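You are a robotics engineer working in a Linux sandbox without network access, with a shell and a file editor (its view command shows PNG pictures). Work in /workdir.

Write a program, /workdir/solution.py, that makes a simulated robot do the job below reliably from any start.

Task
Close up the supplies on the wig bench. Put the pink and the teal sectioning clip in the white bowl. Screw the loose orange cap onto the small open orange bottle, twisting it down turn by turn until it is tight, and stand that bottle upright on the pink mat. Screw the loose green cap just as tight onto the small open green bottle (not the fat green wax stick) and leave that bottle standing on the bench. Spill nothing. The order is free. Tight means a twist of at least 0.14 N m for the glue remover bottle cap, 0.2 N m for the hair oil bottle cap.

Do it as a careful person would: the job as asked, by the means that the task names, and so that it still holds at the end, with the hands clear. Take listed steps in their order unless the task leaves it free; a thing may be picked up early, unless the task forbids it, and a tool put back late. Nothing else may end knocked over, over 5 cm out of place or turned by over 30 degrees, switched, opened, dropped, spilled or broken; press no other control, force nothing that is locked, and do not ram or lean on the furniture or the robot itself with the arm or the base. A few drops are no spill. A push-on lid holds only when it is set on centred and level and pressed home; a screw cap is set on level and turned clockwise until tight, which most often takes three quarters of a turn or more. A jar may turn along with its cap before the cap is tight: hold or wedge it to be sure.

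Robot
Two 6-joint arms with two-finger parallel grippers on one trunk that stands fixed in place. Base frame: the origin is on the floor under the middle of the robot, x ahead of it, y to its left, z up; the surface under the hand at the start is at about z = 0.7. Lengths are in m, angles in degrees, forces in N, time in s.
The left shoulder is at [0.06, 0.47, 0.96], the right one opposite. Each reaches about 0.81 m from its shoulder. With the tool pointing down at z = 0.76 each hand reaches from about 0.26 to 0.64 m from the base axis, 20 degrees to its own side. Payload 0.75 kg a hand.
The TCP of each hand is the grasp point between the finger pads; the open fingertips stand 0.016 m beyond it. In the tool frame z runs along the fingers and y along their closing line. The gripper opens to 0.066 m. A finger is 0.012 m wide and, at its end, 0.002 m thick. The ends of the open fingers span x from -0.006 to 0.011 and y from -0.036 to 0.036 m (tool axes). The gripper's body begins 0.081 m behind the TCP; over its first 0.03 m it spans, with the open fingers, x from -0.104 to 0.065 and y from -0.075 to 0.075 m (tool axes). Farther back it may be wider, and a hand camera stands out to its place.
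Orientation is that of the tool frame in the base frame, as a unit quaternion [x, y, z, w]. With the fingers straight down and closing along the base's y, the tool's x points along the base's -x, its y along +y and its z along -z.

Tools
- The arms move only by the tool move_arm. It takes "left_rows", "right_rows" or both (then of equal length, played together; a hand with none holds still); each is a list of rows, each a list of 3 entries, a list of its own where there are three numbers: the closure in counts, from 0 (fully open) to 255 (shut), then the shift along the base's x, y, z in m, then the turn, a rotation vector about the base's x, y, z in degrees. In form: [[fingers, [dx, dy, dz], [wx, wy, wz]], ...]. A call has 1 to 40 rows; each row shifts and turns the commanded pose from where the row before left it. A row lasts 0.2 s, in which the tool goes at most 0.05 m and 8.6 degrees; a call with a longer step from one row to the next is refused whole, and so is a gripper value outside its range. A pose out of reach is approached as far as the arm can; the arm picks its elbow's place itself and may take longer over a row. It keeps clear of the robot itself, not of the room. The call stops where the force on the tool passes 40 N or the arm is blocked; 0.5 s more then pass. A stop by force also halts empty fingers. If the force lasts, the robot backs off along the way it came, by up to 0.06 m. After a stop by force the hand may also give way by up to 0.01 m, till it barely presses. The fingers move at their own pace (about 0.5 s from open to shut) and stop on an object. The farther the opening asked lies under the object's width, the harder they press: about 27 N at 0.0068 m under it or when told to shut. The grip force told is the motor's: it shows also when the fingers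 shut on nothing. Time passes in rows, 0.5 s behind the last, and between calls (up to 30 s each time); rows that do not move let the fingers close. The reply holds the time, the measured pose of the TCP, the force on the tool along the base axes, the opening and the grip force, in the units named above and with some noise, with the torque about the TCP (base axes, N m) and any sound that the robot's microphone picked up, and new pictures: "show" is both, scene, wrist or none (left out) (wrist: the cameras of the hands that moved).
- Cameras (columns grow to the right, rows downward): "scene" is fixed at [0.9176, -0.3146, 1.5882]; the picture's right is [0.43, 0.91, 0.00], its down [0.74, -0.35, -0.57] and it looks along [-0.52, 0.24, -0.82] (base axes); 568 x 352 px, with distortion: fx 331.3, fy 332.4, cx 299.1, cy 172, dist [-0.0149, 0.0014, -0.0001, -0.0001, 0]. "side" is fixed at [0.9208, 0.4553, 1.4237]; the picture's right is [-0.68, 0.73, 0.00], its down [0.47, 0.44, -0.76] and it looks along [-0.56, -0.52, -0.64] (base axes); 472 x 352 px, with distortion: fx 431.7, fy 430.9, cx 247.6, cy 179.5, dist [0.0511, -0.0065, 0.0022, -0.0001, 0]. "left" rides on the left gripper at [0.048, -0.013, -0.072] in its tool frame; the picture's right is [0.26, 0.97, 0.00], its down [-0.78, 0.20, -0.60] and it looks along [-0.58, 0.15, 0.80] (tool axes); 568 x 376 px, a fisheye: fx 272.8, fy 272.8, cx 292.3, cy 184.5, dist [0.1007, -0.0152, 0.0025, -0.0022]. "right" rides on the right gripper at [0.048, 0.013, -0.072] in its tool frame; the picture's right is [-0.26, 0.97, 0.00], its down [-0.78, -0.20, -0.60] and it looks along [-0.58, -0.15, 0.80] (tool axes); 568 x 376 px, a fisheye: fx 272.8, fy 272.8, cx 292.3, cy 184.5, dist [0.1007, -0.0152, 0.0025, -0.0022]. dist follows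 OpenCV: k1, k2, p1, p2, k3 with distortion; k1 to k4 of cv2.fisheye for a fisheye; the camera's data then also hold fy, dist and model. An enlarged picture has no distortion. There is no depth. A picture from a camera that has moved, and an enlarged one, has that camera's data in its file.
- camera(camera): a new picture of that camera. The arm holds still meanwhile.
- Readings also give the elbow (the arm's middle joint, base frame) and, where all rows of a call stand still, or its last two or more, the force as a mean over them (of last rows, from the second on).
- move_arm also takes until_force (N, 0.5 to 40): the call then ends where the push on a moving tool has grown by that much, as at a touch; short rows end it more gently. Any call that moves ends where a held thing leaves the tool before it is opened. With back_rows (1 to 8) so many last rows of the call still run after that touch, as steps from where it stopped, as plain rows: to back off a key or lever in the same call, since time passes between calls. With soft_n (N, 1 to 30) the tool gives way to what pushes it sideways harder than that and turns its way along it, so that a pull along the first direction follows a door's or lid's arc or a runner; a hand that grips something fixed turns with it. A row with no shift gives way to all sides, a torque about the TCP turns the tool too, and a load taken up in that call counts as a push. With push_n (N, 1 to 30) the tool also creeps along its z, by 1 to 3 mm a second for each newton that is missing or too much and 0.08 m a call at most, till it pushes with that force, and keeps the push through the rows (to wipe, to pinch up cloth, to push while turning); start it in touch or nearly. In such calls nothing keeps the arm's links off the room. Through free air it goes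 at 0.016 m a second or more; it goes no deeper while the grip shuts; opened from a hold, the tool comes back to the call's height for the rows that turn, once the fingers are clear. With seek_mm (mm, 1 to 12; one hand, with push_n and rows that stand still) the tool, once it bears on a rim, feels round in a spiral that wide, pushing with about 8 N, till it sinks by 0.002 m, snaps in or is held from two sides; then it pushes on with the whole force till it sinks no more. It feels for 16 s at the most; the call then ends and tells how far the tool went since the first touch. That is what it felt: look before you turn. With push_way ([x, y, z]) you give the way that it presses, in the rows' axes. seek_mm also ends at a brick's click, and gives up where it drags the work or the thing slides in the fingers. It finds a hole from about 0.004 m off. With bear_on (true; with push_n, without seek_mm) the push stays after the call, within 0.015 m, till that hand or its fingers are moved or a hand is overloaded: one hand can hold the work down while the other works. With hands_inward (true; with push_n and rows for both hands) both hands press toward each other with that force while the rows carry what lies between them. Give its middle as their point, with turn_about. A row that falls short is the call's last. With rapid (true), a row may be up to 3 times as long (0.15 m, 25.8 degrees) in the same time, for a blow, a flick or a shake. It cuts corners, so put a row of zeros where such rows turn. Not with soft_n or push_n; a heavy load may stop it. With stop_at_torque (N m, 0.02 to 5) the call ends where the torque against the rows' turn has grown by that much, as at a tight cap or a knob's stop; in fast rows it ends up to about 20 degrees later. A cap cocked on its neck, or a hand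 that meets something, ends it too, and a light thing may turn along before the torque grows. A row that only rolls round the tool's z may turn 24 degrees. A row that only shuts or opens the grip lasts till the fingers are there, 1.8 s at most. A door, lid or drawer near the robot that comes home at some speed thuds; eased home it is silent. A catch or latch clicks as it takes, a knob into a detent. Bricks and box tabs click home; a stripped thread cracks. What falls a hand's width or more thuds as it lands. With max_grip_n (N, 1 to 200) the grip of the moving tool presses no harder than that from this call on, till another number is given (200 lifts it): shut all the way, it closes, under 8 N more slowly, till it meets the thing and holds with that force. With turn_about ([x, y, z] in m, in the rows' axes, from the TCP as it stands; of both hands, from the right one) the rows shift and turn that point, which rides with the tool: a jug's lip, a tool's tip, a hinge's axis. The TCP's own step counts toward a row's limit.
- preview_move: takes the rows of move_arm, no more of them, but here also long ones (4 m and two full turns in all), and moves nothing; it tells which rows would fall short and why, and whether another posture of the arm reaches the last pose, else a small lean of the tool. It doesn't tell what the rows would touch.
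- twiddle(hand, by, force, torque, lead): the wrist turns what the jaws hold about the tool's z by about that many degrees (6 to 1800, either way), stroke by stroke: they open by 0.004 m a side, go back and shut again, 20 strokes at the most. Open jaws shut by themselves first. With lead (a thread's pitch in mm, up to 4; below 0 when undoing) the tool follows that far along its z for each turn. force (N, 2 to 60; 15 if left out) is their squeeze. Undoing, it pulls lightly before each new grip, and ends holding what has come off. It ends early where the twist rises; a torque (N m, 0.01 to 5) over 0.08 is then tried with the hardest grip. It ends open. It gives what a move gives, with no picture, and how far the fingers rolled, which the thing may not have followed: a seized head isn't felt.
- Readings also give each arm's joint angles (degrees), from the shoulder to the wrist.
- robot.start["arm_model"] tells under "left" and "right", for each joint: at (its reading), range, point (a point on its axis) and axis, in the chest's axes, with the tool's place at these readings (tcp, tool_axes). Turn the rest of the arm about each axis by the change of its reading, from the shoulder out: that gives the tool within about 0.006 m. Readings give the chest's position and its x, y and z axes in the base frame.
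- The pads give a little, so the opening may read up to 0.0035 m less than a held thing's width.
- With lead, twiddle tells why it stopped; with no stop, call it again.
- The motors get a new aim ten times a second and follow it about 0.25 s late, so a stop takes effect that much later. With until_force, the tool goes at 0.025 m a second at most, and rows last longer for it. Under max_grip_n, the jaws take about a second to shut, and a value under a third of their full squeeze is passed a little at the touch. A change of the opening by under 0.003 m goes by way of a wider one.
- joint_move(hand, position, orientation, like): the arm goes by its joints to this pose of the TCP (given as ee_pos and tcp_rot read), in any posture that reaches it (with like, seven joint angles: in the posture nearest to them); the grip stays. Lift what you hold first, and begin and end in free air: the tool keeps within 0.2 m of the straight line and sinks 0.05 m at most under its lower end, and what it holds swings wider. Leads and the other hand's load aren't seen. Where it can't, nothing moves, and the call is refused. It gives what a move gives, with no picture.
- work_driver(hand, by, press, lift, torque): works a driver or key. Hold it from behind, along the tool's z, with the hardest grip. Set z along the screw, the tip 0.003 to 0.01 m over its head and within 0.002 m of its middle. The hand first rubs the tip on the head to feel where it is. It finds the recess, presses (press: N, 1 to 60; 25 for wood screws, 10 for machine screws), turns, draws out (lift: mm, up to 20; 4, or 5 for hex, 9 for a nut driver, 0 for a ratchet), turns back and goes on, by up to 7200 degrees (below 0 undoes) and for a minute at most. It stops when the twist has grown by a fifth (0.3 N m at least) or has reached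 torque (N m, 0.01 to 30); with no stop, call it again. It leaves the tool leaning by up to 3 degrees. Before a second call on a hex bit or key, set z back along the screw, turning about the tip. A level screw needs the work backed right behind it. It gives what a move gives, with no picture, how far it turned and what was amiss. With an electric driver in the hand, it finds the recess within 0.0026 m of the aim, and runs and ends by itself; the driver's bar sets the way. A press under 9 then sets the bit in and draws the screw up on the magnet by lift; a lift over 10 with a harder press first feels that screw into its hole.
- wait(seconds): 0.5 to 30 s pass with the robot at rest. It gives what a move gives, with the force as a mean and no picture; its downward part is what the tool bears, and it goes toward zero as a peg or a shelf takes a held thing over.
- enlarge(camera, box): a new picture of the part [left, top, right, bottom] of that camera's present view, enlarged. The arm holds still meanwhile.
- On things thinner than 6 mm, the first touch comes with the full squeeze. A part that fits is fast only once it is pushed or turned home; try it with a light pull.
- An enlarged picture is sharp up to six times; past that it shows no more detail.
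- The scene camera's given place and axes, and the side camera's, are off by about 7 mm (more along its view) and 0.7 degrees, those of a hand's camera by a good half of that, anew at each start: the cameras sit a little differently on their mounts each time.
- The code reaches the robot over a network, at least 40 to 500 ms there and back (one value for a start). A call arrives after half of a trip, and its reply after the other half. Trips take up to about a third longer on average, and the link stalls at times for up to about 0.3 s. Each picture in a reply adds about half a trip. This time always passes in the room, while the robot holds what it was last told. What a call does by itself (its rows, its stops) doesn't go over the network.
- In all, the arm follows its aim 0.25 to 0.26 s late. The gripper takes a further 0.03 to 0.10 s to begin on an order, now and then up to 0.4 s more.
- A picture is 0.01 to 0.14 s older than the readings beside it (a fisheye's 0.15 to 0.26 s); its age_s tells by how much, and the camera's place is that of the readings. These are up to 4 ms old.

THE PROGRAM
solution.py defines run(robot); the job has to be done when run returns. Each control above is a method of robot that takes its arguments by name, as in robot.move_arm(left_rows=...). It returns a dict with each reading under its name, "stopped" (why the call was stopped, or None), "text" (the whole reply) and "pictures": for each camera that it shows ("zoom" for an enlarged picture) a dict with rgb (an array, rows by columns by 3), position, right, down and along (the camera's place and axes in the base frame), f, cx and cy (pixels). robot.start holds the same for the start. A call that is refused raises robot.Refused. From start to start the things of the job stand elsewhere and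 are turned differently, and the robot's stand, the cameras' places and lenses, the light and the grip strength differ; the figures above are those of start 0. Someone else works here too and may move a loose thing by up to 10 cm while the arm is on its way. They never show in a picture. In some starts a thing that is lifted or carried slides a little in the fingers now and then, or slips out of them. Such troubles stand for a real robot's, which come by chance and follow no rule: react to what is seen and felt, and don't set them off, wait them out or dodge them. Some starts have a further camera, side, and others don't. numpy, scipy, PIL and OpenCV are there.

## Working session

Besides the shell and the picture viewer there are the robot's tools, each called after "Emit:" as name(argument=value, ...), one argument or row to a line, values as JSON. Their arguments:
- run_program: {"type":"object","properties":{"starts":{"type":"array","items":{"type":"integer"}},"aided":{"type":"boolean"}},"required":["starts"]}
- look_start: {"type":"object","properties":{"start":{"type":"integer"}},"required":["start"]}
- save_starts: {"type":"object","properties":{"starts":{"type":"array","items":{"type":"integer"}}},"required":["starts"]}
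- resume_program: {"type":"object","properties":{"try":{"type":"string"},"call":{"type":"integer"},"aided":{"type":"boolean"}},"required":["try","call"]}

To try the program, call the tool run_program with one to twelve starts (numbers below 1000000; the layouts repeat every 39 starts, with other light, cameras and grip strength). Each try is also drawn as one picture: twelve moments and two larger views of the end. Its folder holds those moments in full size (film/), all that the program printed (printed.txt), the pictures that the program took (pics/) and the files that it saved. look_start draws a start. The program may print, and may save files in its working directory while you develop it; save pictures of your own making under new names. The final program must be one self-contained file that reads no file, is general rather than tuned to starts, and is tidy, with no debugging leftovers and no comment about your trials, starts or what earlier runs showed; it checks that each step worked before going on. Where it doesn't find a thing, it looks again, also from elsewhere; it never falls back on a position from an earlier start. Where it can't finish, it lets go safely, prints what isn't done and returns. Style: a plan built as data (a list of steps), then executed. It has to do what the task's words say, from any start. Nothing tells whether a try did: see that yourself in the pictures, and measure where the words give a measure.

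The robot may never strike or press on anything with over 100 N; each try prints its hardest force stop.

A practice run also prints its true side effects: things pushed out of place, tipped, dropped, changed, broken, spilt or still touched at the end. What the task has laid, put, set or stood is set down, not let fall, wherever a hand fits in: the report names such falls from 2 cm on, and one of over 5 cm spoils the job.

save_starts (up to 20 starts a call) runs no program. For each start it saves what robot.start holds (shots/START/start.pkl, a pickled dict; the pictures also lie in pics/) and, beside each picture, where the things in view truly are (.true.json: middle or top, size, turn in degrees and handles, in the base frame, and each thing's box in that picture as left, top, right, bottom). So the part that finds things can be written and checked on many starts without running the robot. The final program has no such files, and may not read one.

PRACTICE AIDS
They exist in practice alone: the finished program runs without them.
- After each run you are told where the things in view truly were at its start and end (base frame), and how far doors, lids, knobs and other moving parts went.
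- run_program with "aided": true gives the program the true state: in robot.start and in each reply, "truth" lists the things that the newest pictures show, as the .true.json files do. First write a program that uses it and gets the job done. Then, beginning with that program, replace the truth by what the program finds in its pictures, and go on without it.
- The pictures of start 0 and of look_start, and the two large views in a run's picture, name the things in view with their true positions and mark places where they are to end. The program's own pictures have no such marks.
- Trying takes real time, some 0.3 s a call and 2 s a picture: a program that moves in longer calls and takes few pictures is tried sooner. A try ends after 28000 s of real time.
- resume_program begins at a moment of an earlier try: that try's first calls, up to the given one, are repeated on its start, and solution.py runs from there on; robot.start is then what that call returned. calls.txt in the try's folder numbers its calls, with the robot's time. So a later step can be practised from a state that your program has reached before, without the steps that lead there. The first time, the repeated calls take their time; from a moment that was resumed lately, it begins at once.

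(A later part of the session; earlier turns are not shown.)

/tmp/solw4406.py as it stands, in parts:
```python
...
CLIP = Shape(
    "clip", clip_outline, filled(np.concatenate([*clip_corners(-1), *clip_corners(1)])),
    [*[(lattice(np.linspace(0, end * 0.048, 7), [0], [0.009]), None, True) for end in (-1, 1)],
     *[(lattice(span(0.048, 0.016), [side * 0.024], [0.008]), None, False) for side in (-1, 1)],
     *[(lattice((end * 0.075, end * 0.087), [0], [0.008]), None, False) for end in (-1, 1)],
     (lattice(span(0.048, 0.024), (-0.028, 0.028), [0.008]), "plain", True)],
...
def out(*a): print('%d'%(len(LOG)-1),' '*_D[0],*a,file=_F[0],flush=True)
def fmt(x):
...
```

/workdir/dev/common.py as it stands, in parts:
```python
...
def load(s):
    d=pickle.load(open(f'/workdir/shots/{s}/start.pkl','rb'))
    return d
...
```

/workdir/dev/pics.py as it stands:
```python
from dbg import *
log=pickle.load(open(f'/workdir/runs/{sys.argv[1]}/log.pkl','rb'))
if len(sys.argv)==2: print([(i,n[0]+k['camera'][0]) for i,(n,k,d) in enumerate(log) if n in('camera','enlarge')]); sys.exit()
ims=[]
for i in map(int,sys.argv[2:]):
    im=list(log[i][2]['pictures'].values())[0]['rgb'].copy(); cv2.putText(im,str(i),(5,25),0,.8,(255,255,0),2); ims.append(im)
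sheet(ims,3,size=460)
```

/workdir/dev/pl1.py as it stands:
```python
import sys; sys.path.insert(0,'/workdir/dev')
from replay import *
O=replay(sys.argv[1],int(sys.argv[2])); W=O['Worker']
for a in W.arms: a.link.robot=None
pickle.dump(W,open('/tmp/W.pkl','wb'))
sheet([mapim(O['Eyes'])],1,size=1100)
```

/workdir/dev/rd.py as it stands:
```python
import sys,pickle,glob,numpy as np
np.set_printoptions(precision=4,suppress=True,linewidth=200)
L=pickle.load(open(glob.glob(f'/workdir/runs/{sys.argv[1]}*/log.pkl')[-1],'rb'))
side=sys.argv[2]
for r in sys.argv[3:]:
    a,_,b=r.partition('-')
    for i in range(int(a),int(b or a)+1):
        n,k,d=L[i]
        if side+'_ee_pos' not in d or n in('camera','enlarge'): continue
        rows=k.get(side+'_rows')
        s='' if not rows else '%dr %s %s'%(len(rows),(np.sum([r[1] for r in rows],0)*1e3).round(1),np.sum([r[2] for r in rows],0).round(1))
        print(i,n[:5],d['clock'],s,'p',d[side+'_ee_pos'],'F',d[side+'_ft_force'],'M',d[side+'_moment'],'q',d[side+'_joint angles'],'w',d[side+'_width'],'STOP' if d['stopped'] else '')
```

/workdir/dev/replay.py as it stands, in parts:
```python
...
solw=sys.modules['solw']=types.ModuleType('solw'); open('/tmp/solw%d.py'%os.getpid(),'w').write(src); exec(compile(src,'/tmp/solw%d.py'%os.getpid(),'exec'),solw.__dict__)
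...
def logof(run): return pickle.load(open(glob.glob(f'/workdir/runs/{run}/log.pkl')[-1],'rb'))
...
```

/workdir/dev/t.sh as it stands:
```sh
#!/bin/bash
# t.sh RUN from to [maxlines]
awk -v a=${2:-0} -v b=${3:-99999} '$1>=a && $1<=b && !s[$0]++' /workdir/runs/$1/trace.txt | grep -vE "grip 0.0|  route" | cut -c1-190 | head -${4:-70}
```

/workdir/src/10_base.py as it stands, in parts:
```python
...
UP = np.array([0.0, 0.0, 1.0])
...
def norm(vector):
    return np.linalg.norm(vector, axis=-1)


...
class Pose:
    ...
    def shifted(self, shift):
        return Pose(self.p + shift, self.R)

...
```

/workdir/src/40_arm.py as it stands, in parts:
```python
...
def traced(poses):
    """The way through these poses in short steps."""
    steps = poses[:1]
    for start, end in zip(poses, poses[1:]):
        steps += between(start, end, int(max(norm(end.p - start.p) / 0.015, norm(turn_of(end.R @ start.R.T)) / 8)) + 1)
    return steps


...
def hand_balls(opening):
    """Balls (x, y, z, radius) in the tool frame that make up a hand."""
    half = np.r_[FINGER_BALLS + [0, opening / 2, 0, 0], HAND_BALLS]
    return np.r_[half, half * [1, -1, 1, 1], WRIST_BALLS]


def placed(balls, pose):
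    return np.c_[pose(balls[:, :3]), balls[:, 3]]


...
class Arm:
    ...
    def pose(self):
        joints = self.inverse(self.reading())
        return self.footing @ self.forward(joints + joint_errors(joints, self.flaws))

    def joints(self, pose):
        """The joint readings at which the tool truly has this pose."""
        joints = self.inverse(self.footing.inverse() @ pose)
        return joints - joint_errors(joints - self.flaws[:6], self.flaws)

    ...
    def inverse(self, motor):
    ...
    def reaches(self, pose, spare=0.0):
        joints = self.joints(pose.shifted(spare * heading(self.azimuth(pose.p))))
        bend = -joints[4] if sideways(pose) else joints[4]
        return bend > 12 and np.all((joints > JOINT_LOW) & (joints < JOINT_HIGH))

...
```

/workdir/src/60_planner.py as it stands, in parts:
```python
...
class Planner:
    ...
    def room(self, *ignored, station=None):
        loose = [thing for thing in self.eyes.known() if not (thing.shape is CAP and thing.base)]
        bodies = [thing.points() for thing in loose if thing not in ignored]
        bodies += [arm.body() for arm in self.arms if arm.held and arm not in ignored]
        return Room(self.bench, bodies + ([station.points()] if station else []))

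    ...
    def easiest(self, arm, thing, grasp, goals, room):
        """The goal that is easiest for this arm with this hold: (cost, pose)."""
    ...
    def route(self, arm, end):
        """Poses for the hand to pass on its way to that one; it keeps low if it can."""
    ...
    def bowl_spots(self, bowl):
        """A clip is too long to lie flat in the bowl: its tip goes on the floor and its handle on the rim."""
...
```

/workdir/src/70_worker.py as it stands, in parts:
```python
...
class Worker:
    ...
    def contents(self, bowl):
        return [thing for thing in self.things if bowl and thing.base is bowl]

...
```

```bash
cd /workdir && grep -l seek exp/*; grep -h seek exp/* | cut -c1-220; grep -E "cap_over|XX|lower.*0.78|twists|stroke|station" runs/020_start0/trace.txt | cut -c1-190 | head -60
```

```text
51    XX settle (0.2535 0.1895 0.7187 y27 l-0) the left arm stopped: stopped in row 2 (left hand): the force on the tool passed its limit at 40 N (the readings are from after the stop); the 
136   station orange bottle orange cap 7.20 (0.3522 0.0382 0.7000 y-66 t0) holder left 6s
136   station orange bottle orange cap green bottle 2.53 (0.4482 0.0502 0.7000 y73 t0) holder right 7s
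238    cap_over right orange cap -> (-0.0026 -0.0001 0.1100 y-121 t1) true [-0.002 -0.001  0.111] 
241    cap_over right orange cap -> (0.0001 0.0005 0.1072 y-121 t1) true [ 0.002 -0.     0.107] 
245    lower left (0.4571 0.0463 0.7867 y-47 t0) 0.0135 0.001 -> None at (0.4604 0.0430 0.7958 y-47 t1) F[-10.1  12.9   9.5] true [0.469, 0.039, 0.801] y-124.0 t4 
246    cap_over right orange cap -> (-0.0014 -0.0010 0.0924 y-119 t2) true [-0.    -0.002  0.093] 
250    cap_over right orange cap -> (0.0015 -0.0014 0.1076 y-120 t1) true [ 0.003 -0.003  0.107] 
254    cap_over right orange cap -> (0.0007 -0.0013 0.1109 y-120 t1) true [ 0.002 -0.002  0.111] 
258    lower left (0.4590 0.0454 0.7862 y-47 t0) 0.0135 0.001 -> None at (0.4585 0.0450 0.7855 y-47 t0) F[-4.4  5.1  6.7] true [0.467, 0.04, 0.792] y-124.0 t2 
259    cap_over right orange cap -> (0.0003 0.0011 0.0841 y-120 t1) true [ 0.001 -0.001  0.083] 
264    XX stroke left orange cap the left hand cannot turn the orange cap there
284   station orange bottle orange cap 2.07 (0.4482 0.0502 0.7000 y73 t0) holder right 6s
284   station orange bottle orange cap green bottle 1.70 (0.4362 -0.0338 0.7000 y-63 t0) holder left 6s
331    stroke left orange cap -> <19>  
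384    twists [7, 5, 0, 4, 3, 4, 2, 5, 4, 6, 5, 10, 6, 5, 8, 6, 11, 7, 6, 9, 6, 3, 3, 7, 1, 8, 1] w 0.0225 [(-8.0, 1), (74.0, 0), (129.0, 1), (-90.0, 0)]
409    twists [8, 5, 5, 8, 6, 8, 8, 7, 10, 6, 8, 2, 5, 7, 10, 7, 8, 7] w 0.0224 [(-7.0, 1), (74.0, 0), (22.0, 1), (-90.0, 0)]
427    twists [7, 2, 4, 4, 7, 15, 20, 26, 31] w 0.0223 [(-8.0, 1), (74.0, 0), (-31.0, 1), (-90.0, 0)]
433    XX cap_over right orange cap the orange cap does not show where it should be
453   station orange bottle orange cap 2.05 (0.4482 0.0502 0.7000 y73 t0) holder right 6s
453   station orange bottle orange cap green bottle 2.05 (0.4482 0.0502 0.7000 y73 t0) holder right 6s
501    stroke left orange cap -> <19>  
544    twists [4, 3, 3, 4, 2, 4, 3, 1, 7, 31, 44] w 0.0225 [(-30.0, 0), (74.0, 0), (-56.0, 0), (-90.0, 0)]
550    cap_over right orange cap -> (0.0001 -0.0002 0.0794 y0 t1) true [ 0.    -0.001  0.08 ] 
595   station green bottle green cap 3.37 (0.4482 0.0502 0.7000 y73 t0) holder right 6s
610     XX take left green bottle (0.0019 0.0000 0.0526 y0 l15) the green bottle does not show where it should be
623   station green bottle green cap 3.39 (0.4482 0.0502 0.7000 y73 t0) holder right 7s
702    cap_over right green cap -> (-0.0022 -0.0009 0.1101 y-121 t1) true [-0.002 -0.001  0.111] 
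705    cap_over right green cap -> (-0.0009 0.0015 0.1077 y-120 t0) true [0.001 0.001 0.109] 
711    lower left (0.4538 0.0477 0.7861 y-47 t0) 0.0135 0.001 -> None at (0.4577 0.0442 0.7949 y-47 t1) F[-5.1  9.3 10.7] true [0.467, 0.038, 0.801] y-83.0 t1 
712    cap_over right green cap -> (-0.0013 -0.0016 0.0920 y-120 t2) true [-0.    -0.002  0.094] 
716    cap_over right green cap -> (-0.0007 -0.0007 0.1093 y-120 t1) true [ 0.    -0.     0.109] 
720    lower left (0.4556 0.0461 0.7859 y-47 t0) 0.0135 0.001 -> None at (0.4595 0.0424 0.7948 y-47 t1) F[-6.4  4.8 12.7] true [0.469, 0.037, 0.801] y-83.0 t2 
721    cap_over right green cap -> (-0.0019 -0.0024 0.0919 y-120 t2) true [ 0.    -0.003  0.094] 
725    cap_over right green cap -> (0.0002 -0.0030 0.1105 y-119 t1) true [ 0.001 -0.003  0.11 ] 
728    cap_over right green cap -> (-0.0010 -0.0011 0.1100 y-120 t0) true [ 0.    -0.002  0.11 ] 
737    lower left (0.4557 0.0462 0.7857 y-47 t0) 0.0135 0.001 -> None at (0.4604 0.0425 0.7944 y-47 t2) F[-9.8 12.7 10.2] true [0.47, 0.037, 0.801] y-83.0 t1 
738    cap_over right green cap -> (-0.0023 -0.0036 0.0919 y-120 t2) true [ 0.    -0.004  0.094] 
744    cap_over right green cap -> (-0.0015 -0.0043 0.1126 y-120 t1) true [ 0.001 -0.004  0.112] 
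747    cap_over right green cap -> (-0.0005 0.0009 0.1072 y-120 t1) true [0.001 0.001 0.107] 
753    lower left (0.4557 0.0465 0.7857 y-47 t0) 0.0135 0.001 -> None at (0.4595 0.0440 0.7946 y-47 t1) F[ 2.8 -1.3 13.9] true [0.469, 0.039, 0.801] y-83.0 t1 
754    cap_over right green cap -> (0.0008 -0.0025 0.0935 y-120 t2) true [ 0.001 -0.002  0.093] 
754    XX seat left right green cap the green cap does not sink onto the neck
790   station green bottle green cap 2.19 (0.4482 0.0502 0.7000 y73 t0) holder right 6s
862    cap_over right green cap -> (-0.0024 -0.0014 0.1107 y-120 t1) true [-0.001 -0.002  0.111] 
865    cap_over right green cap -> (-0.0009 0.0007 0.1087 y-120 t1) true [-0.    0.    0.11] 
870    lower left (0.4539 0.0478 0.7860 y-47 t0) 0.0135 0.001 -> None at (0.4573 0.0447 0.7938 y-47 t1) F[-0.8  0.8 11.9] true [0.466, 0.039, 0.801] y-83.0 t2 
871    cap_over right green cap -> (0.0008 -0.0009 0.0946 y-120 t1) true [ 0.    -0.001  0.093] 
876    cap_over right green cap -> (-0.0009 0.0000 0.1072 y-120 t1) true [ 0.001 -0.     0.107] 
882    lower left (0.4551 0.0464 0.7858 y-47 t0) 0.0135 0.001 -> None at (0.4584 0.0433 0.7944 y-47 t1) F[-0.1 -0.2 12.3] true [0.468, 0.038, 0.801] y-83.0 t1 
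883    cap_over right green cap -> (-0.0012 -0.0023 0.0921 y-120 t2) true [ 0.001 -0.003  0.093] 
886    cap_over right green cap -> (-0.0014 -0.0021 0.1092 y-120 t1) true [ 0.001 -0.003  0.109] 
890    cap_over right green cap -> (-0.0003 -0.0009 0.1083 y-120 t1) true [ 0.003 -0.001  0.108] 
894    lower left (0.4554 0.0463 0.7858 y-47 t0) 0.0135 0.001 -> None at (0.4586 0.0429 0.7944 y-47 t1) F[-14.   16.    8.1] true [0.468, 0.038, 0.801] y-83.0 t1 
895    cap_over right green cap -> (-0.0013 -0.0020 0.0919 y-120 t2) true [ 0.001 -0.002  0.094] 
898    cap_over right green cap -> (-0.0014 -0.0006 0.1094 y-120 t0) true [ 0.001 -0.001  0.11 ] 
903    lower left (0.4560 0.0457 0.7856 y-47 t0) 0.0135 0.001 -> None at (0.4552 0.0449 0.7843 y-47 t0) F[-13.4  13.2   4.7] true [0.465, 0.04, 0.792] y-83.0 t1 
904    cap_over right green cap -> (0.0006 0.0008 0.0843 y-120 t1) true [0.001 0.001 0.083] 
909    stroke left green cap -> <19>  
956    twists [0, 3, 2, 5, 8, 4, 5, 7, 1, -1, 2, 11, 9, 4, 4, 6, 10, 7, 7, 11, 9, 8, 3, 9, 10, 7, 7] w 0.0223 [(-54.0, 0), (82.0, 1), (-80.0, 0), (171.0, 1)]
```

```bash
cd /workdir && grep -E "XX|!!" runs/020_start1/trace.txt | cut -c1-150 | head -12;  dev/t.sh 020_start1 55 125 60 | cut -c1-180
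```

```text
89     !! move_arm None right hand out of reach, approached as far as the arm can: row 1 (row 1: the arm would meet the robot's body; short by 0.006 m
94    XX put right [19] white bowl the white bowl does not show where it should be
107    !! move_arm stopped in row 3 (right hand): the force on the tool passed its limit at 40 N (the readings are from after the stop); the commanded
107    XX lower right (0.2562 -0.2257 0.7000 y60 t0) the right arm stopped: stopped in row 3 (right hand): the force on the tool passed its limit at 4
142    !! move_arm None right hand out of reach, approached as far as the arm can: row 8 (row 8: the arm would meet the robot's body; short by 0.004 m
142    XX settle (0.2581 -0.2211 0.7535 y64 l0) 0.003 the right hand met something
173    !! move_arm None right hand out of reach, approached as far as the arm can: row 8 (row 8: the arm would meet the robot's body; short by 0.004 m
173    XX settle (0.2581 -0.2211 0.7535 y64 l0) 0.003 the right hand met something
207    !! move_arm None right hand out of reach, approached as far as the arm can: row 6 (row 6: the arm would meet the robot's body; short by 0.005 m
219    XX settle (0.2199 -0.0955 0.7590 y-30 l-30) 0.002 0.04 the right hand met something
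220     !! move_arm stopped in row 7 (right hand): the held thing left the tool; the commanded pose is now the measured one stopped in row 7 (right ha
220     XX carry right [3514] 0.015 [] the right arm stopped: stopped in row 7 (right hand): the held thing left the tool; the commanded pose is now t
59    fit (0.2624 -0.0835 0.7000 y-0 t0) [6] -> [(0.2660 -0.0767 0.7008 y-0 t0) 0.899] left white bowl true [0.256, -0.091, 0.729] y-90.0 t0 
63    settle (0.2816 -0.0924 0.7674 y-75 l29) 0.002 0.04 -> None left e[ 0.7 -0.5  0.7] 0.6 
65    lower left (0.2805 -0.0884 0.7360 y105 t29) -> None at (0.2799 -0.0880 0.7315 y106 t29) F[-4.4  8.8  5.7] true [0.27, -0.096, 0.742] yNone tNone 
72   view left -> _ 0.66 [-3.1  0.4  1.  -0.4  0.7  0.2] > [-0.2 -0.2  0.1 -0.2  0.3  0.1]  
72   shows_inside pink clip -> True true [0.265, -0.094, 0.739] yNone tNone 
72  > bring teal clip [19] white bowl
72   transfer teal clip [19] [left right] [pink clip] -> [right (0.3042 -0.2051 0.7000 y14 t0) (-0.0090 -0.0021 0.0213 y0 l0)]  
72   > take right teal clip (-0.0090 -0.0021 0.0213 y0 l0)
77    view right -> _ 0.65 [-2.7 -2.  -0.6 -0.   0.2 -0. ] > [-1.2 -0.7 -0.5  0.1  0.1  0. ]  
78    fit (0.3042 -0.2051 0.7000 y14 t0) [6] -> [(0.3050 -0.2031 0.7002 y14 t0) 0.923] right teal clip true [0.299, -0.214, 0.712] yNone tNone 
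81    settle (0.2986 -0.2143 0.7555 y14 l0) 0.003 -> None right e[1.4 0.7 0.2] 0.3 
82    fit (0.3050 -0.2031 0.7000 y14 t0) [6] -> [(0.3045 -0.2031 0.7002 y14 t0) 0.962] right teal clip true [0.299, -0.214, 0.712] yNone tNone 
85    settle (0.2962 -0.2073 0.7215 y14 l0) -> None right e[1.3 0.6 0.9] 0.3 
86    fit (0.3045 -0.2031 0.7000 y14 t0) [6] -> [(0.3042 -0.2028 0.7001 y14 t0) 0.808] right teal clip true [0.299, -0.214, 0.712] yNone tNone 
87    grip 0 -> None right w0.0122 f25.7 
88   > put right [19] white bowl
88    > carry right [19] 0.07 [pink clip]
89     !! move_arm None right hand out of reach, approached as far as the arm can: row 1 (row 1: the arm would meet the robot's body; short by 0.006 m and 1.0 degrees)
94    fit (0.2660 -0.0767 0.7000 y-0 t0) [6] -> [(0.2660 -0.0767 0.7000 y-0 t0) 0] right white bowl true [0.226, -0.095, 0.729] y-77.0 t0 
94    XX put right [19] white bowl the white bowl does not show where it should be
94  > start_over
94   > put right [2296]
94    > carry right [2296] 0.015 []
106    settle (0.2546 -0.2332 0.7302 y60 l0) 0.002 0.04 -> None right e[-1.6  1.5 -7.5] 0.7 
107    !! move_arm stopped in row 3 (right hand): the force on the tool passed its limit at 40 N (the readings are from after the stop); the commanded pose is now the measured one 
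107    XX lower right (0.2562 -0.2257 0.7000 y60 t0) the right arm stopped: stopped in row 3 (right hand): the force on the tool passed its limit at 40 N (the readings are from aft
107   > let_stand right
116   > look_round
117    view scene -> _  
118    view left -> _ 0.80 [ 0.2  1.1  0.3 -0.  -0.1 -0.2] > [ 0.3  1.2  0.3  0.  -0.1 -0.2]  
119    view right -> _ 0.69 [0.7 0.2 0.  0.3 0.1 0.1] > [ 0.8 -0.1  0.1  0.3  0.1  0.1]  2s
120    fit (0.2660 -0.0767 0.7000 y-0 t0) [6] -> [(0.2713 -0.0773 0.7000 y0 t0) 0.112] right white bowl true [0.226, -0.095, 0.729] y-77.0 t0 
121    fit (0.2660 -0.0767 0.7000 y-0 t0) [6] -> [(0.2792 -0.0588 0.7005 y-0 t0) 0.208] scene white bowl true [0.226, -0.095, 0.729] y-77.0 t0 
121    candidates [_ _ _] <30354> -> [[0.757 (0.2400 -0.0840 0.7000 y0 t0)]]  
122    fit (0.2400 -0.0840 0.7000 y0 t0) [6] -> [(0.2313 -0.0870 0.7004 y-0 t0) 0.917] scene white bowl true [0.226, -0.095, 0.729] y-77.0 t0 
123    fit (0.4968 0.2357 0.7000 y-0 t0) [6] -> [(0.4980 0.2351 0.7014 y-0 t0) 1] left orange bottle true [0.488, 0.221, 0.746] y-58.0 t0 
123    candidates [_ _ _] <41283> -> []  
124    fit (0.5999 0.1931 0.7000 y0 t0) [6] -> [(0.6013 0.1929 0.7004 y0 t0) 1] left orange cap true [0.59, 0.18, 0.708] y-90.0 t0 
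124    candidates [_ _ _] <37803> -> [[0.421 (0.5940 0.1140 0.7000 y0 t0)]]  
125    fit (0.2554 -0.2229 0.7000 y59 t0) [6] -> [(0.2556 -0.2277 0.7000 y65 t0) 1] scene teal clip true [0.251, -0.236, 0.712] yNone tNone 
125    snags_in (0.2556 -0.2277 0.7000 y65 t0) -> []  
125    shows_inside pink clip -> True true [0.234, -0.095, 0.739] yNone tNone 
```

```bash
cd /workdir && python dev/pics.py 020_start1 77 82 86 94 117 119 && python dev/rd.py 020_start1 right 87-107 | cut -c1-170; grep snags runs/020_start1/trace.txt | head -4
```

```text
87 move_ 97.8 1r [0. 0. 0.] [0. 0. 0.] p [0.2884, -0.2114, 0.7175] F [1.6, 0.4, 0.9] M [-0.05, 0.07, 0.06] q [43.4, 30.5, 0.0, 125.4, 25.8, 20.9, -2.4] w 0.0122 
88 move_ 100.6 11r [-53.9 -10.4  11. ] [ 1.3 -0.5  0.3] p [0.2372, -0.2233, 0.7258] F [9.5, 8.2, -10.5] M [-0.12, 0.26, 0.17] q [48.7, 25.4, 0.0, 135.6, 34.8, 15.3, -7.1]
89 move_ 102.0 3r [-1.3 -3.1 13.8] [-0.8  0.2  0.2] p [0.2371, -0.2228, 0.7272] F [7.3, 7.9, -12.7] M [0.04, -0.03, -0.06] q [48.7, 25.1, 0.0, 135.7, 34.7, 15.3, -7.0] w 
90 move_ 105.7 15r [158.3  78.5  54.2] [-24.9  14.3  48.9] p [0.3952, -0.1431, 0.7854] F [-16.9, -18.0, 3.7] M [0.35, -0.18, -0.06] q [46.5, 53.4, 0.0, 61.0, -5.2, 89.8, 
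91 move_ 108.7 12r [-134.4   47.4   44.1] [-7.2  3.9 36.4] p [0.2629, -0.0981, 0.8144] F [8.1, 18.7, -9.0] M [0.39, -0.04, -0.01] q [67.3, 46.8, 0.0, 71.3, -12.6, 93.5, -
92 move_ 109.7 2r [-7.   2.2  3.2] [ 0.7  1.1 -0.1] p [0.2569, -0.0964, 0.8177] F [9.8, 21.3, -6.5] M [-0.17, -0.09, 0.01] q [67.7, 46.1, 0.0, 71.9, -11.7, 93.5, -37.0] w
93 move_ 110.4 1r [  3.2  -1.2 -16.8] [-1.   0.1 -0.6] p [0.2575, -0.0957, 0.8171] F [-5.4, -10.7, 3.3] M [-0.37, 0.04, 0.02] q [67.6, 46.0, 0.0, 71.9, -11.6, 93.1, -36.9
95 move_ 111.9 3r [ 1.3  3.6 28.5] [ 1.6 -0.6  0.1] p [0.2578, -0.0956, 0.8271] F [-0.6, -2.7, -8.8] M [0.36, -0.13, 0.07] q [67.6, 45.4, 0.0, 71.2, -11.6, 94.8, -37.2] w
96 move_ 113.9 7r [ -0.6 -78.7 -14. ] [ 15.9  -0.1 -20.3] p [0.2575, -0.1695, 0.822] F [8.6, 14.5, -5.3] M [-0.36, 0.12, 0.06] q [57.3, 26.3, 0.0, 103.0, -1.2, 68.0, -29.
97 move_ 115.9 7r [ -6.8 -74.2  -6.3] [ 15.   -1.1 -19.9] p [0.2509, -0.2431, 0.8206] F [9.8, 10.3, -6.5] M [-0.31, 0.23, 0.13] q [44.4, 10.5, 0.0, 128.5, 11.5, 45.8, -32
98 move_ 118.1 8r [  -4.4    0.8 -108.5] [-0.8  2.6  0.6] p [0.2449, -0.2437, 0.7208] F [-6.3, -5.3, 8.0] M [-0.19, 0.27, 0.11] q [44.2, 28.6, 0.0, 129.2, 20.0, 29.0, -42
99 move_ 118.9 1r [-0.7  2.8 -2.2] [ 0.7 -0.1  0.7] p [0.2457, -0.2421, 0.7184] F [-6.4, -6.9, 8.2] M [-0.21, 0.3, 0.14] q [44.2, 29.1, 0.0, 129.0, 20.8, 28.6, -43.9] w 0
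100 move_ 119.9 2r [ 3.9  5.3 10.9] [ 1.2 -1.4  0.2] p [0.2464, -0.2398, 0.7192] F [4.4, 3.1, -9.9] M [-0.16, 0.25, 0.08] q [44.4, 29.0, 0.0, 129.0, 21.0, 28.3, -44.0] w 
101 move_ 121.0 2r [-0.1 -4.2 -0.9] [-0.5  0.2 -0.7] p [0.247, -0.2407, 0.7192] F [5.4, 7.5, -11.1] M [-0.06, 0.18, -0.04] q [44.4, 29.0, 0.0, 129.0, 20.3, 28.3, -43.1] w
102 move_ 122.0 2r [-1.  -2.  -0.6] [-0.2  0.2 -0.4] p [0.2467, -0.2424, 0.719] F [3.0, 5.6, -10.6] M [0.07, -0.11, -0.1] q [44.1, 28.9, 0.0, 129.2, 20.6, 28.2, -43.3] w 
103 move_ 123.0 2r [-2.2  1.2 -0.1] [-0.   0.   0.5] p [0.2457, -0.2424, 0.7191] F [2.9, 1.4, -9.3] M [0.19, -0.31, -0.14] q [44.3, 28.9, 0.0, 129.2, 20.4, 28.3, -43.0] w
104 move_ 124.0 2r [-0.3 -0.1 -0.1] [-0.  0.  0.] p [0.2457, -0.2424, 0.7192] F [2.4, 1.9, -10.0] M [0.16, -0.3, -0.11] q [44.3, 28.9, 0.0, 129.2, 20.4, 28.4, -43.0] w 0.
105 move_ 125.0 2r [-0.3 -0.  -0.1] [-0.  0.  0.] p [0.2456, -0.2423, 0.7193] F [2.3, 2.0, -10.0] M [0.19, -0.23, -0.13] q [44.3, 28.9, 0.0, 129.2, 20.4, 28.4, -43.0] w 0
106 move_ 125.8 1r [ -1.1  -1.2 -11.4] [-0.4  0.9  0.1] p [0.2459, -0.2396, 0.7178] F [-6.1, -6.2, 14.0] M [-0.19, 0.05, 0.08] q [44.4, 29.2, 0.0, 129.2, 21.8, 27.7, -44.
107 move_ 126.8 3r [  2.6   0.1 -10.8] [-0.3 -0.1 -0.4] p [0.2465, -0.2388, 0.7173] F [-4.3, -4.3, 12.3] M [0.02, -0.06, -0.16] q [43.9, 29.4, 0.0, 129.0, 23.6, 27.9, -45
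18  snags_in (0.3046 -0.2045 0.7001 y13 t0) -> <9>  
19  snags_in (0.3148 0.2892 0.7002 y122 t0) -> []  
30    snags_in (0.3042 -0.2051 0.7001 y14 t0) -> [0.012 0.016]  
31    snags_in (0.3132 0.2892 0.7001 y122 t0) -> []  
```

View /workdir/view/a.png

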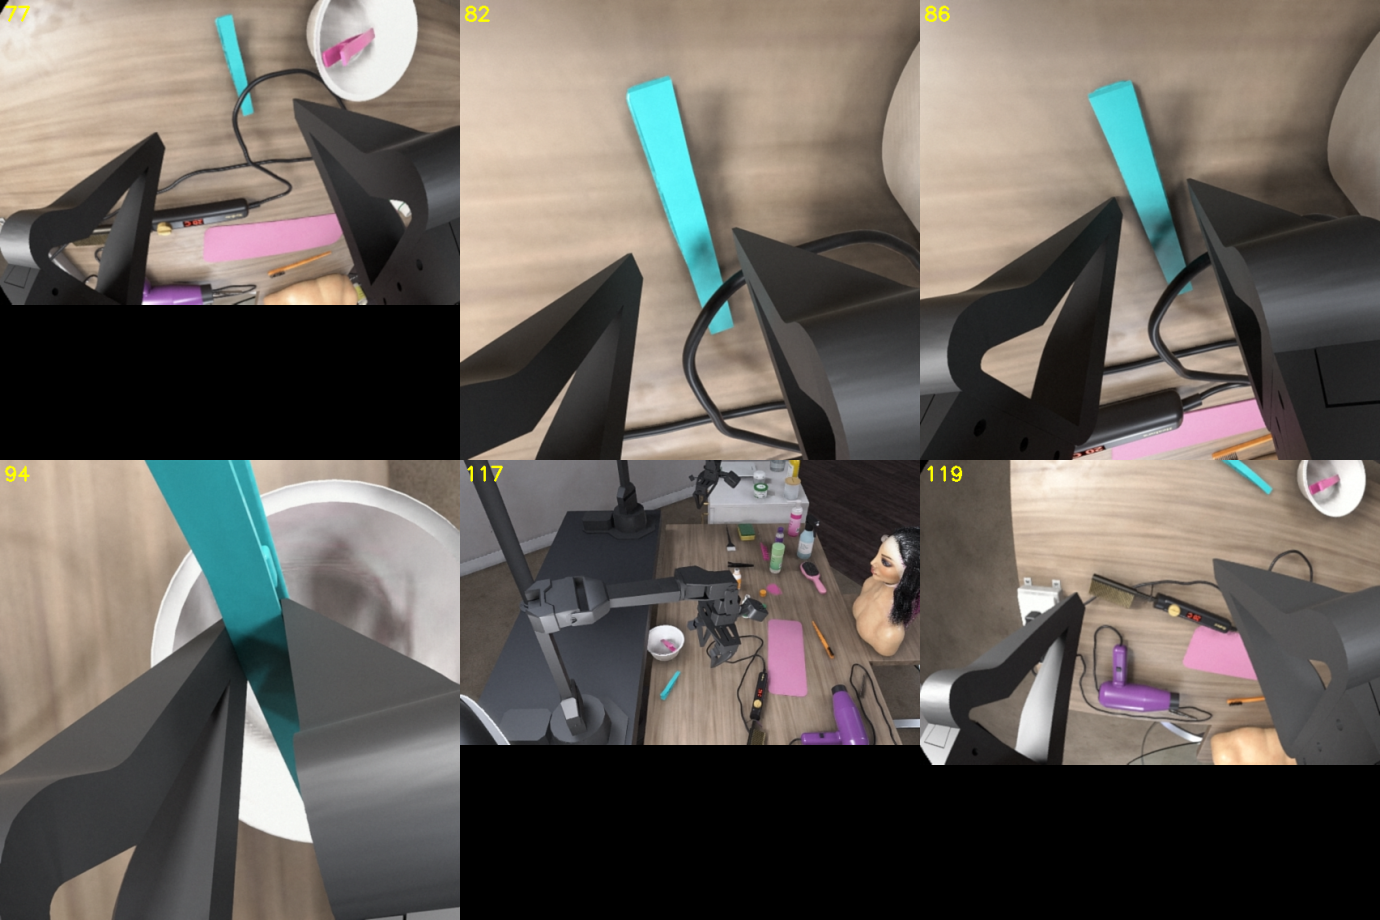

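```bash
cd /workdir && python dev/pl1.py 020_start1 88 >/dev/null; cat > /tmp/t4.py <<'E'
import sys; sys.path.insert(0,'/workdir/dev')
from replay import *
solw._F[0]=sys.stdout
W=pickle.load(open('/tmp/W.pkl','rb')); a=W.arms[1]; P=W.planner; bowl=W.things[0]
goals=P.bowl_spots(bowl); room=P.room(a,a.held,*W.contents(bowl))
c,g=P.easiest(a,a.held,a.load.inverse(),goals,room); print(c,fmt(g),fmt(a.pose()))
end=g.shifted(.07*UP)@a.load.inverse(); r=P.route(a,end)
balls=np.r_[hand_balls(.012),placed(CLIP.balls,a.load)]; room=P.room(a,a.held)
def cl(ps):
    w=traced(ps); C=np.array([p(balls[:,:3]) for p in w]); d=(room.tall.query(C)[0]-balls[:,3]); print((d[2:].min(0)*1e3).round().astype(int),''.join('.x'[not a.reaches(p)] for p in w))
cl([a.pose(),*r])
for h in (.03,.06,.09,.125): cl([a.pose(),a.pose().shifted(h*UP),end])
print([a.joints(a.pose().shifted(h*UP)).round() for h in (0,.03,.06,.09)])
E
python /tmp/t4.py
```

```text
0.6847914644290252 (0.2689 -0.0584 0.7360 y48 t0) (0.2463 -0.2176 0.7305 y14 l1)
-1  route right (0.2657 -0.0653 0.8282 y48 l0) -> [(0.2463 -0.2176 0.7455 y14 l1) (0.3997 -0.1211 0.8038 y25 l0) (0.2657 -0.0653 0.8282 y48 l0) (0.2657 -0.0653 0.8282 y48 l0)]  
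[28 28 29 32 37  6 41 47 39 43 48 57 49  6 48 42 96 53 95 11 19 26 30 34 38 41] ...........................
[ 18  27  34  40  36   7  44  48  20  23  27  35  48   6  49  43  90  56  99  20  15  12   8  -3  -9 -11] ................
[ 34  39  44  41  43   8  46  50  27  30  36  45  49   6  49  44 102  58 103  21  29  25  15   6   0   1] .................
[ 42  49  46  49  47  10  49  52  34  39  45  54  49   8  51  46 105  62 108  22  32  32  24  19  16  17] ..................
[ 52  53  55  53  47   9  48  51  44  49  54  57  49   7  50  45 104  61 106  21  32  41  37  34  35  36] .....................
[array([ 49.,  25., 136.,  35.,  15.,  -7.]), array([ 49.,  19., 136.,  25.,  20.,   3.]), array([ 49.,  13., 136.,  18.,  25.,  10.]), array([ 49.,   7., 135.,  14.,  31.,  15.])]
```

```bash
cd /workdir && dev/t.sh 020_start0 36 52 20; python dev/rd.py 020_start0 left 44-51 | cut -c1-190;  dev/t.sh 020_start0 259 275 20; dev/t.sh 020_start0 427 434; dev/t.sh 020_start0 596 611; cat > solution.py <<'E'
import numpy as np, pickle
from scipy.spatial.transform import Rotation as Ro
def run(robot):
    st=robot.start; out=[]; g=np.random.default_rng(0)
    for i in range(400):
        side=('left','right')[i%2]; m=(-1,1)[i%2]
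        p0=np.array(st[side+'_ee_pos']); R0=Ro.from_quat(st[side+'_tcp_rot'])
        y=g.uniform(-.25,.03); z=g.uniform(.715,.85); yaw=np.degrees(np.arctan2(y+.47,.2))+g.uniform(-120,120); c=int(g.choice([0,130,255]))
        R=Ro.from_euler('ZYX',[m*yaw,180-g.uniform(-20,35),g.uniform(-10,10)],degrees=True)
        rows=[[c,(np.array([.3,m*y,z])-p0).tolist(),(R*R0.inv()).as_rotvec(degrees=True).tolist()]]+[[c,[-.003,0,0],[0,0,0]]]*39
        try: t=robot.preview_move(**{side+'_rows':rows})['text']; out.append((side,m*y,z,R.as_matrix(),c,t))
        except robot.Refused: pass
    pickle.dump(out,open('prev.pkl','wb'))
E
```

```text
36    view left -> _ 0.56 [-5.7  3.1 -2.2 -0.3 -0.3 -0.2] > [-2.7  0.8 -1.7 -0.2 -0.3 -0.2]  
37    fit (0.2592 0.1950 0.7000 y27 t0) [6] -> [(0.2603 0.1948 0.7000 y27 t0) 0.885] left pink clip true [0.275, 0.185, 0.712] yNone tNone 
40    settle (0.2523 0.1907 0.7535 y27 l0) 0.003 -> None left e[ 0.8 -0.8 -0.2] 0.2 
41    fit (0.2603 0.1948 0.7000 y27 t0) [6] -> [(0.2609 0.1936 0.7001 y27 t0) 0.865] left pink clip true [0.275, 0.185, 0.712] yNone tNone 
48    settle (0.2529 0.1894 0.7186 y27 l-0) -> None left e[ 0.1 -1.1  3.2] 0.3 
49    fit (0.2609 0.1936 0.7000 y27 t0) [6] -> [(0.2615 0.1937 0.7002 y27 t0) 0.865] left pink clip true [0.275, 0.185, 0.712] yNone tNone 
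51    !! move_arm stopped in row 2 (left hand): the force on the tool passed its limit at 40 N (the readings are from after the stop); the commanded pose is now the measured one stopped in r
51    XX settle (0.2535 0.1895 0.7187 y27 l-0) the left arm stopped: stopped in row 2 (left hand): the force on the tool passed its limit at 40 N (the readings are from after the stop); the 
51  > start_over
44 move_ 49.3 2r [ 0.3  0.4 -2. ] [ 0.2 -0.  -0.1] p [0.2647, 0.1762, 0.7162] F [-15.0, 18.0, 31.7] M [0.06, 0.41, 0.04] q [55.6, 32.8, 0.0, 118.9, -1.9, 27.3, 80.6] w 0.0342 
45 move_ 50.5 2r [ 1.3 -0.4  0.1] [-0.2 -0.1 -0.5] p [0.2649, 0.1762, 0.7161] F [-14.7, 16.7, 32.1] M [0.39, 0.33, 0.06] q [55.5, 32.8, 0.0, 118.9, -1.4, 27.4, 80.0] w 0.0344 
46 move_ 51.6 2r [-6.3  5.8 -2.8] [0.7 0.5 0.1] p [0.2648, 0.1764, 0.7161] F [-0.4, 1.1, 36.0] M [1.22, 1.01, -0.01] q [55.5, 32.8, 0.0, 118.9, -1.5, 27.3, 80.1] w 0.034 
47 move_ 52.8 2r [ 0.2  0.3 -0. ] [ 0.1 -0.2 -0. ] p [0.2647, 0.1764, 0.7161] F [-1.9, 1.2, 35.1] M [0.79, 0.91, 0.04] q [55.7, 32.8, 0.0, 119.0, -2.2, 27.3, 81.0] w 0.0337 
48 move_ 53.7 1r [ 6.3 -8.5 15.3] [-1.6 -1.   0.2] p [0.2646, 0.1764, 0.7162] F [-2.4, 0.1, 8.1] M [0.11, 0.17, -0.04] q [55.7, 32.8, 0.0, 119.0, -2.2, 27.3, 80.8] w 0.0336 
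50 move_ 55.5 2r [  0.5   1.5 -12.4] [0.5 0.6 0.2] p [0.2648, 0.1761, 0.7162] F [-15.4, 18.9, 31.3] M [0.38, 0.51, -0.08] q [55.7, 32.8, 0.0, 119.0, -2.1, 27.2, 80.7] w 0.0344 
51 move_ 56.5 2r [ 1.7 -0.5  0.5] [-0.2 -0.   0.1] p [0.2651, 0.175, 0.7162] F [4.0, -3.9, 0.0] M [0.23, 0.24, 0.09] q [55.7, 32.8, 0.0, 118.8, -2.1, 27.2, 80.9] w 0.0374 STOP
259    fit (0.4602 0.0454 0.7029 y73 t1) [6] -> [(0.4610 0.0461 0.7042 y73 t1) 0.866] right orange bottle true [0.467, 0.039, 0.747] y-8.0 t1 
259    fit (0.4585 0.0450 0.7855 y-47 t0) [6] -> [(0.4584 0.0477 0.7882 y-47 t0) 0.6] right orange cap true [0.467, 0.04, 0.792] y-124.0 t2 
259    cap_over right orange cap -> (0.0003 0.0011 0.0841 y-120 t1) true [ 0.001 -0.001  0.083] 
264   > tighten left right orange cap 0.14
264    XX stroke left orange cap the left hand cannot turn the orange cap there
264  > start_over
269   > let_stand right
427    twists [7, 2, 4, 4, 7, 15, 20, 26, 31] w 0.0223 [(-8.0, 1), (74.0, 0), (-31.0, 1), (-90.0, 0)]
433    fit (0.4577 0.0458 0.7027 y73 t2) [6] -> [(0.4563 0.0434 0.7013 y73 t3) 0.68] right orange bottle true [0.465, 0.04, 0.747] y-7.0 t1 
433    fit (0.4530 0.0412 0.7822 y73 t3) [6] -> [(0.4535 0.0414 0.7771 y73 t1) 0.42] right orange cap true [0.464, 0.04, 0.789] y-30.0 t1 
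433    XX cap_over right orange cap the orange cap does not show where it should be
433  > start_over
600     view left -> _ 0.63 [-2.   0.4 -0.9  0.2  0.2  0.3] > [-1.5  0.1 -0.5  0.1  0.1  0.2]  
601     fit (0.3512 0.1125 0.7000 y-51 t0) [6] -> [(0.3509 0.1124 0.7029 y-51 t0) 0.805] left green bottle true [0.362, 0.105, 0.746] y74.0 t0 
604     settle (0.3463 0.1180 0.7864 y-51 l15) 0.003 -> None left e[-0.6  1.2  0.2] 0.2 
605     fit (0.3509 0.1124 0.7000 y-51 t0) [6] -> [(0.3503 0.1124 0.7039 y-51 t0) 0.75] left green bottle true [0.362, 0.105, 0.746] y74.0 t0 
609     settle (0.3512 0.1111 0.7565 y-51 l15) -> None left e[1.1 1.8 0. ] 0.3 
610     fit (0.3503 0.1124 0.7000 y-51 t0) [6] -> [(0.3505 0.1121 0.7039 y-51 t1) 0.493] left green bottle true [0.362, 0.105, 0.746] y74.0 t0 
610     XX take left green bottle (0.0019 0.0000 0.0526 y0 l15) the green bottle does not show where it should be
610  > start_over
```

Emit:
run_program(
  starts=[1],
  aided=true,
)

```text
start 1: the program ran to its end; ended at 33 s after 400 calls; force stops 0; side effects: none; picture: runs/021_start1/film.png
truly, at the start (base frame, m): sectioning clip middle [0.306, 0.273, 0.705], turned 123.0 degrees; tint bowl middle [0.256, -0.091, 0.729], turned -90.0 degrees; sectioning clip middle [0.299, -0.214, 0.705], turned 14.0 degrees; glue remover bottle middle [0.488, 0.221, 0.746], turned -58.0 degrees; heat mat top [0.63, -0.12, 0.703], turned 82.0 degrees; hair oil bottle middle [0.513, 0.068, 0.746], turned -57.0 degrees; pink clip jaw middle [0.306, 0.273, 0.712], turned to -0.0 degrees (shut 0.0, open 28.0); teal clip jaw middle [0.299, -0.214, 0.712], turned to -0.0 degrees (shut 0.0, open 28.0); black clip jaw middle [0.518, 0.36, 0.712], turned to -0.0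 degrees (shut 0.0, open 28.0); sectioning clip middle [0.519, 0.36, 0.705], turned -1.0 degrees; wax stick cap middle [0.66, 0.33, 0.806], turned -78.0 degrees; hot comb cord middle [0.437, -0.262, 0.721]; glue remover bottle cap middle [0.59, 0.18, 0.708], turned -90.0 degrees; hair oil bottle cap middle [0.58, 0.1, 0.708], turned -90.0 degrees; green hair wax stick middle [0.66, 0.33, 0.758], turned -78.0 degrees
truly, at the end (base frame, m): sectioning clip middle [0.306, 0.273, 0.705], turned 123.0 degrees; tint bowl middle [0.256, -0.091, 0.729], turned -90.0 degrees; sectioning clip middle [0.299, -0.214, 0.705], turned 14.0 degrees; glue remover bottle middle [0.488, 0.221, 0.746], turned -58.0 degrees; heat mat top [0.63, -0.12, 0.703], turned 82.0 degrees; hair oil bottle middle [0.513, 0.068, 0.746], turned -57.0 degrees; pink clip jaw middle [0.306, 0.273, 0.712], turned to -0.0 degrees (shut 0.0, open 28.0); teal clip jaw middle [0.299, -0.214, 0.712], turned to -0.0 degrees (shut 0.0, open 28.0); black clip jaw middle [0.518, 0.36, 0.712], turned to -0.0 degrees (shut 0.0, open 28.0); sectioning clip middle [0.519, 0.36, 0.705], turned -1.0 degrees; wax stick cap middle [0.66, 0.33, 0.806], turned -78.0 degrees; hot comb cord middle [0.437, -0.262, 0.721]; glue remover bottle cap middle [0.59, 0.18, 0.708], turned -90.0 degrees; hair oil bottle cap middle [0.58, 0.1, 0.708], turned -90.0 degrees; green hair wax stick middle [0.66, 0.33, 0.758], turned -78.0 degrees
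truly, parts that move: pink clip jaw turns from 0 (shut) to 28 (open) degrees: -0 at the start, -0 to -0 on the way, -0 at the end; teal clip jaw turns from 0 (shut) to 28 (open) degrees: -0 at the start, -0 to -0 on the way, -0 at the end; black clip jaw turns from 0 (shut) to 28 (open) degrees: -0 at the start, -0 to -0 on the way, -0 at the end
```

```bash
cd /workdir && (SRC=runs/020_start0/solution.py python dev/pl1.py 020_start0 705 >/dev/null; cp /tmp/W.pkl cache/W705.pkl) & cd /workdir; cat > /tmp/t5.py <<'E'
import sys,re; sys.path.insert(0,'/workdir/dev')
from replay import *
o=pickle.load(open('runs/021_start1/prev.pkl','rb')); D=[]
for side,y,z,R,c,t in o:
    m=re.search(r'short: row (\d+).*?\(row \d+: ([^;(]*)',t)
    if m and ('body' not in m[2] or m[1]=='1'): continue
    D.append((Pose(np.array([.3045-.003*int(m[1]) if m else .183,y,z]),R),.066*(1-c/255),bool(m),side))
print(len(D),sum(d[2] for d in D))
def gap(d,front,top,bottom):
    b=placed(hand_balls(d[1]),d[0]); dx=b[:,0]-front; dz=np.maximum(b[:,2]-top,bottom-b[:,2])
    g=np.hypot(np.maximum(dx,0),np.maximum(dz,0))+np.minimum(np.maximum(dx,dz),0)-b[:,3]; return g.min(),g.argmin()
H=[d for d in D if d[2]]
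r=least_squares(lambda x:[gap(d,*x[:3])[0]-x[3] for d in H],[.15,.83,.76,.015],loss='soft_l1',f_scale=.003); print(r.x,np.percentile(r.fun*1e3,[0,5,25,50,75,95,100]))
k=np.array([gap(d,*r.x[:3])[1] for d in H])
for j in sorted(set(k)): print(j,hand_balls(0)[j],(k==j).sum(),np.percentile(r.fun[k==j]*1e3,[0,25,50,75,100]).round(1))
print(np.sort([gap(d,*r.x[:3])[0]-r.x[3] for d in D if not d[2]])[:8])
pickle.dump(D,open('/tmp/D.pkl','wb'))
F=[]
for run in ('020_start12',):
    for n,k,d in logof(run):
        for s in('left','right'):
            if s+'_rows' in k and d[s+'_ee_pos'][2]>.73: F.append(d[s+'_ft_force'])
print(np.percentile(np.array(F)[:,2],[0,1,50,95,99,100]),np.percentile(norm(np.array(F)),[50,95,99,100]))
E
python /tmp/t5.py; wait
```

```text
382 372
[ 0.819  1.476 -0.373 -0.645] [-17.829 -11.94   -4.294  -0.407   5.648  12.626  20.227]
0 [0.003 0.001 0.011 0.006] 8 [-4.6  1.3  5.6  8.  10.2]
1 [0.003 0.004 0.    0.008] 11 [-3.5 -1.4 -0.4  5.8 14.2]
2 [ 0.002  0.008 -0.015  0.013] 14 [-2.9  3.8  7.3 12.4 18. ]
3 [ 0.     0.013 -0.032  0.018] 15 [-10.5  -4.2  -1.4   4.4  17.1]
4 [-0.003  0.02  -0.055  0.026] 53 [-17.8  -3.7   3.5   8.5  20.2]
5 [ 0.048  0.01  -0.08   0.022] 45 [-17.4  -9.6  -4.4  -2.4  11.7]
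6 [ 0.     0.055 -0.1    0.025] 26 [-5.5 -1.9 -0.7  1.   8.6]
8 [ 0.003 -0.001  0.011  0.006] 11 [-1.4  0.3  2.   4.6 11.2]
9 [ 0.003 -0.004  0.     0.008] 8 [-4.1 -0.7  1.9  5.2  7.5]
10 [ 0.002 -0.008 -0.015  0.013] 14 [-4.1  1.9  6.3 10.1 18.4]
11 [ 0.    -0.013 -0.032  0.018] 14 [-8.2 -2.2  2.7  8.3 16.1]
12 [-0.003 -0.02  -0.055  0.026] 51 [-17.5  -3.    1.5   5.2  14. ]
13 [ 0.048 -0.01  -0.08   0.022] 42 [-14.3  -7.1  -4.9   0.4  16.3]
14 [ 0.    -0.055 -0.1    0.025] 31 [-4.9 -1.4  0.4  3.4  9.2]
15 [ 0.   -0.02 -0.1   0.03] 1 [13.9 13.9 13.9 13.9 13.9]
16 [-0.08  0.   -0.11  0.03] 25 [-15.  -10.8  -4.7   2.   18.8]
17 [ 0.    0.   -0.14  0.04] 3 [-7.4 -6.2 -5.  -3.8 -2.6]
[-0.002 -0.001 -0.001 -0.001 -0.001  0.     0.001  0.002]
[-14.9   -13.934  -1.5    10.7    12.034  14.9  ] [11.132 22.794 25.84  27.732]
```

```bash
cd /workdir && cat > /tmp/t5.py <<'E'
import sys,re; sys.path.insert(0,'/workdir/dev')
from replay import *
D=pickle.load(open('/tmp/D.pkl','rb')); H=[d for d in D if d[2]]
def gap(d,x,balls):
    b=placed(balls(d),d[0]); dx=b[:,0]-x[0]; dz=np.maximum(b[:,2]-x[1],x[2]-b[:,2])
    g=np.hypot(np.maximum(dx,0),np.maximum(dz,0))+np.minimum(np.maximum(dx,dz),0)-b[:,3]; return g.min(),g.argmin()
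hb=lambda d:hand_balls(d[1])
r=least_squares(lambda x:[gap(d,x,hb)[0]-.012 for d in H],[.15,.83,.76],loss='soft_l1',f_scale=.003,x_scale=.01); print(r.x,np.percentile(r.fun*1e3,[0,5,25,50,75,95,100]))
k=np.array([gap(d,r.x,hb)[1] for d in H]); k=np.where(k<16,k%8,k)
for j in sorted(set(k)): print(j,hand_balls(0)[j],(k==j).sum(),np.percentile(r.fun[k==j]*1e3,[0,25,50,75,100]).round(1))
for i in np.argsort(-r.fun)[:16]: d=H[i]; print('%.1f'%(r.fun[i]*1e3),k[i],d[3],d[0].p,(-d[0].R[0]).round(2),d[1])
E
python /tmp/t5.py
```

```text
[0.164 0.828 0.743] [-23.747 -15.455  -5.839  -0.776   5.726  18.551  25.799]
0 [0.003 0.001 0.011 0.006] 27 [-5.3  0.3  4.1  8.4 19. ]
1 [0.003 0.004 0.    0.008] 11 [-4.4 -2.6 -0.7  7.1 19.4]
2 [ 0.002  0.008 -0.015  0.013] 31 [-6.3 -0.9  5.6 12.7 25.8]
3 [ 0.     0.013 -0.032  0.018] 34 [-11.    0.2   7.5  14.6  22.3]
4 [-0.003  0.02  -0.055  0.026] 89 [-19.   -5.4   2.    6.5  21. ]
5 [ 0.048  0.01  -0.08   0.022] 95 [-19.8 -10.6  -6.2  -1.8  13.7]
6 [ 0.     0.055 -0.1    0.025] 57 [-5.4 -2.3 -0.1  4.2 13.2]
16 [-0.08  0.   -0.11  0.03] 27 [-23.7 -16.7  -9.2  -4.2   7.5]
17 [ 0.    0.   -0.14  0.04] 1 [-4.7 -4.7 -4.7 -4.7 -4.7]
25.8 2 left [0.211 0.059 0.842] [-0.09 -0.99  0.11] 0.0
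24.0 2 right [ 0.211 -0.001  0.839] [0.09 0.99 0.11] 0.0
22.3 3 right [ 0.214 -0.117  0.814] [0.52 0.81 0.26] 0.0
22.2 3 left [0.217 0.249 0.831] [ 0.43  0.9  -0.04] 0.0
21.8 2 left [ 0.208 -0.029  0.843] [ 0.52 -0.85 -0.06] 0.0
21.1 2 left [0.211 0.153 0.828] [ 0.6  -0.77  0.21] 0.0
21.0 4 right [0.217 0.022 0.805] [-0.52  0.82  0.23] 0.0
20.6 2 left [0.208 0.119 0.837] [-0.34 -0.94  0.01] 0.0
20.6 4 left [0.223 0.145 0.782] [ 0.61 -0.77  0.21] 0.0
20.5 3 left [0.22  0.223 0.816] [-0.21 -0.97  0.06] 0.0
20.3 3 right [ 0.22  -0.212  0.816] [ 0.71  0.71 -0.03] 0.0
20.0 2 right [ 0.205 -0.199  0.828] [-0.66  0.65  0.38] 0.0
19.6 4 left [0.223 0.085 0.804] [ 0.62 -0.78  0.04] 0.0
19.5 4 left [0.223 0.05  0.811] [-0.31 -0.95  0.07] 0.0
19.5 2 left [0.208 0.089 0.841] [ 0.68  0.72 -0.15] 0.0
19.4 1 left [0.205 0.077 0.841] [0.73 0.68 0.05] 0.0
```

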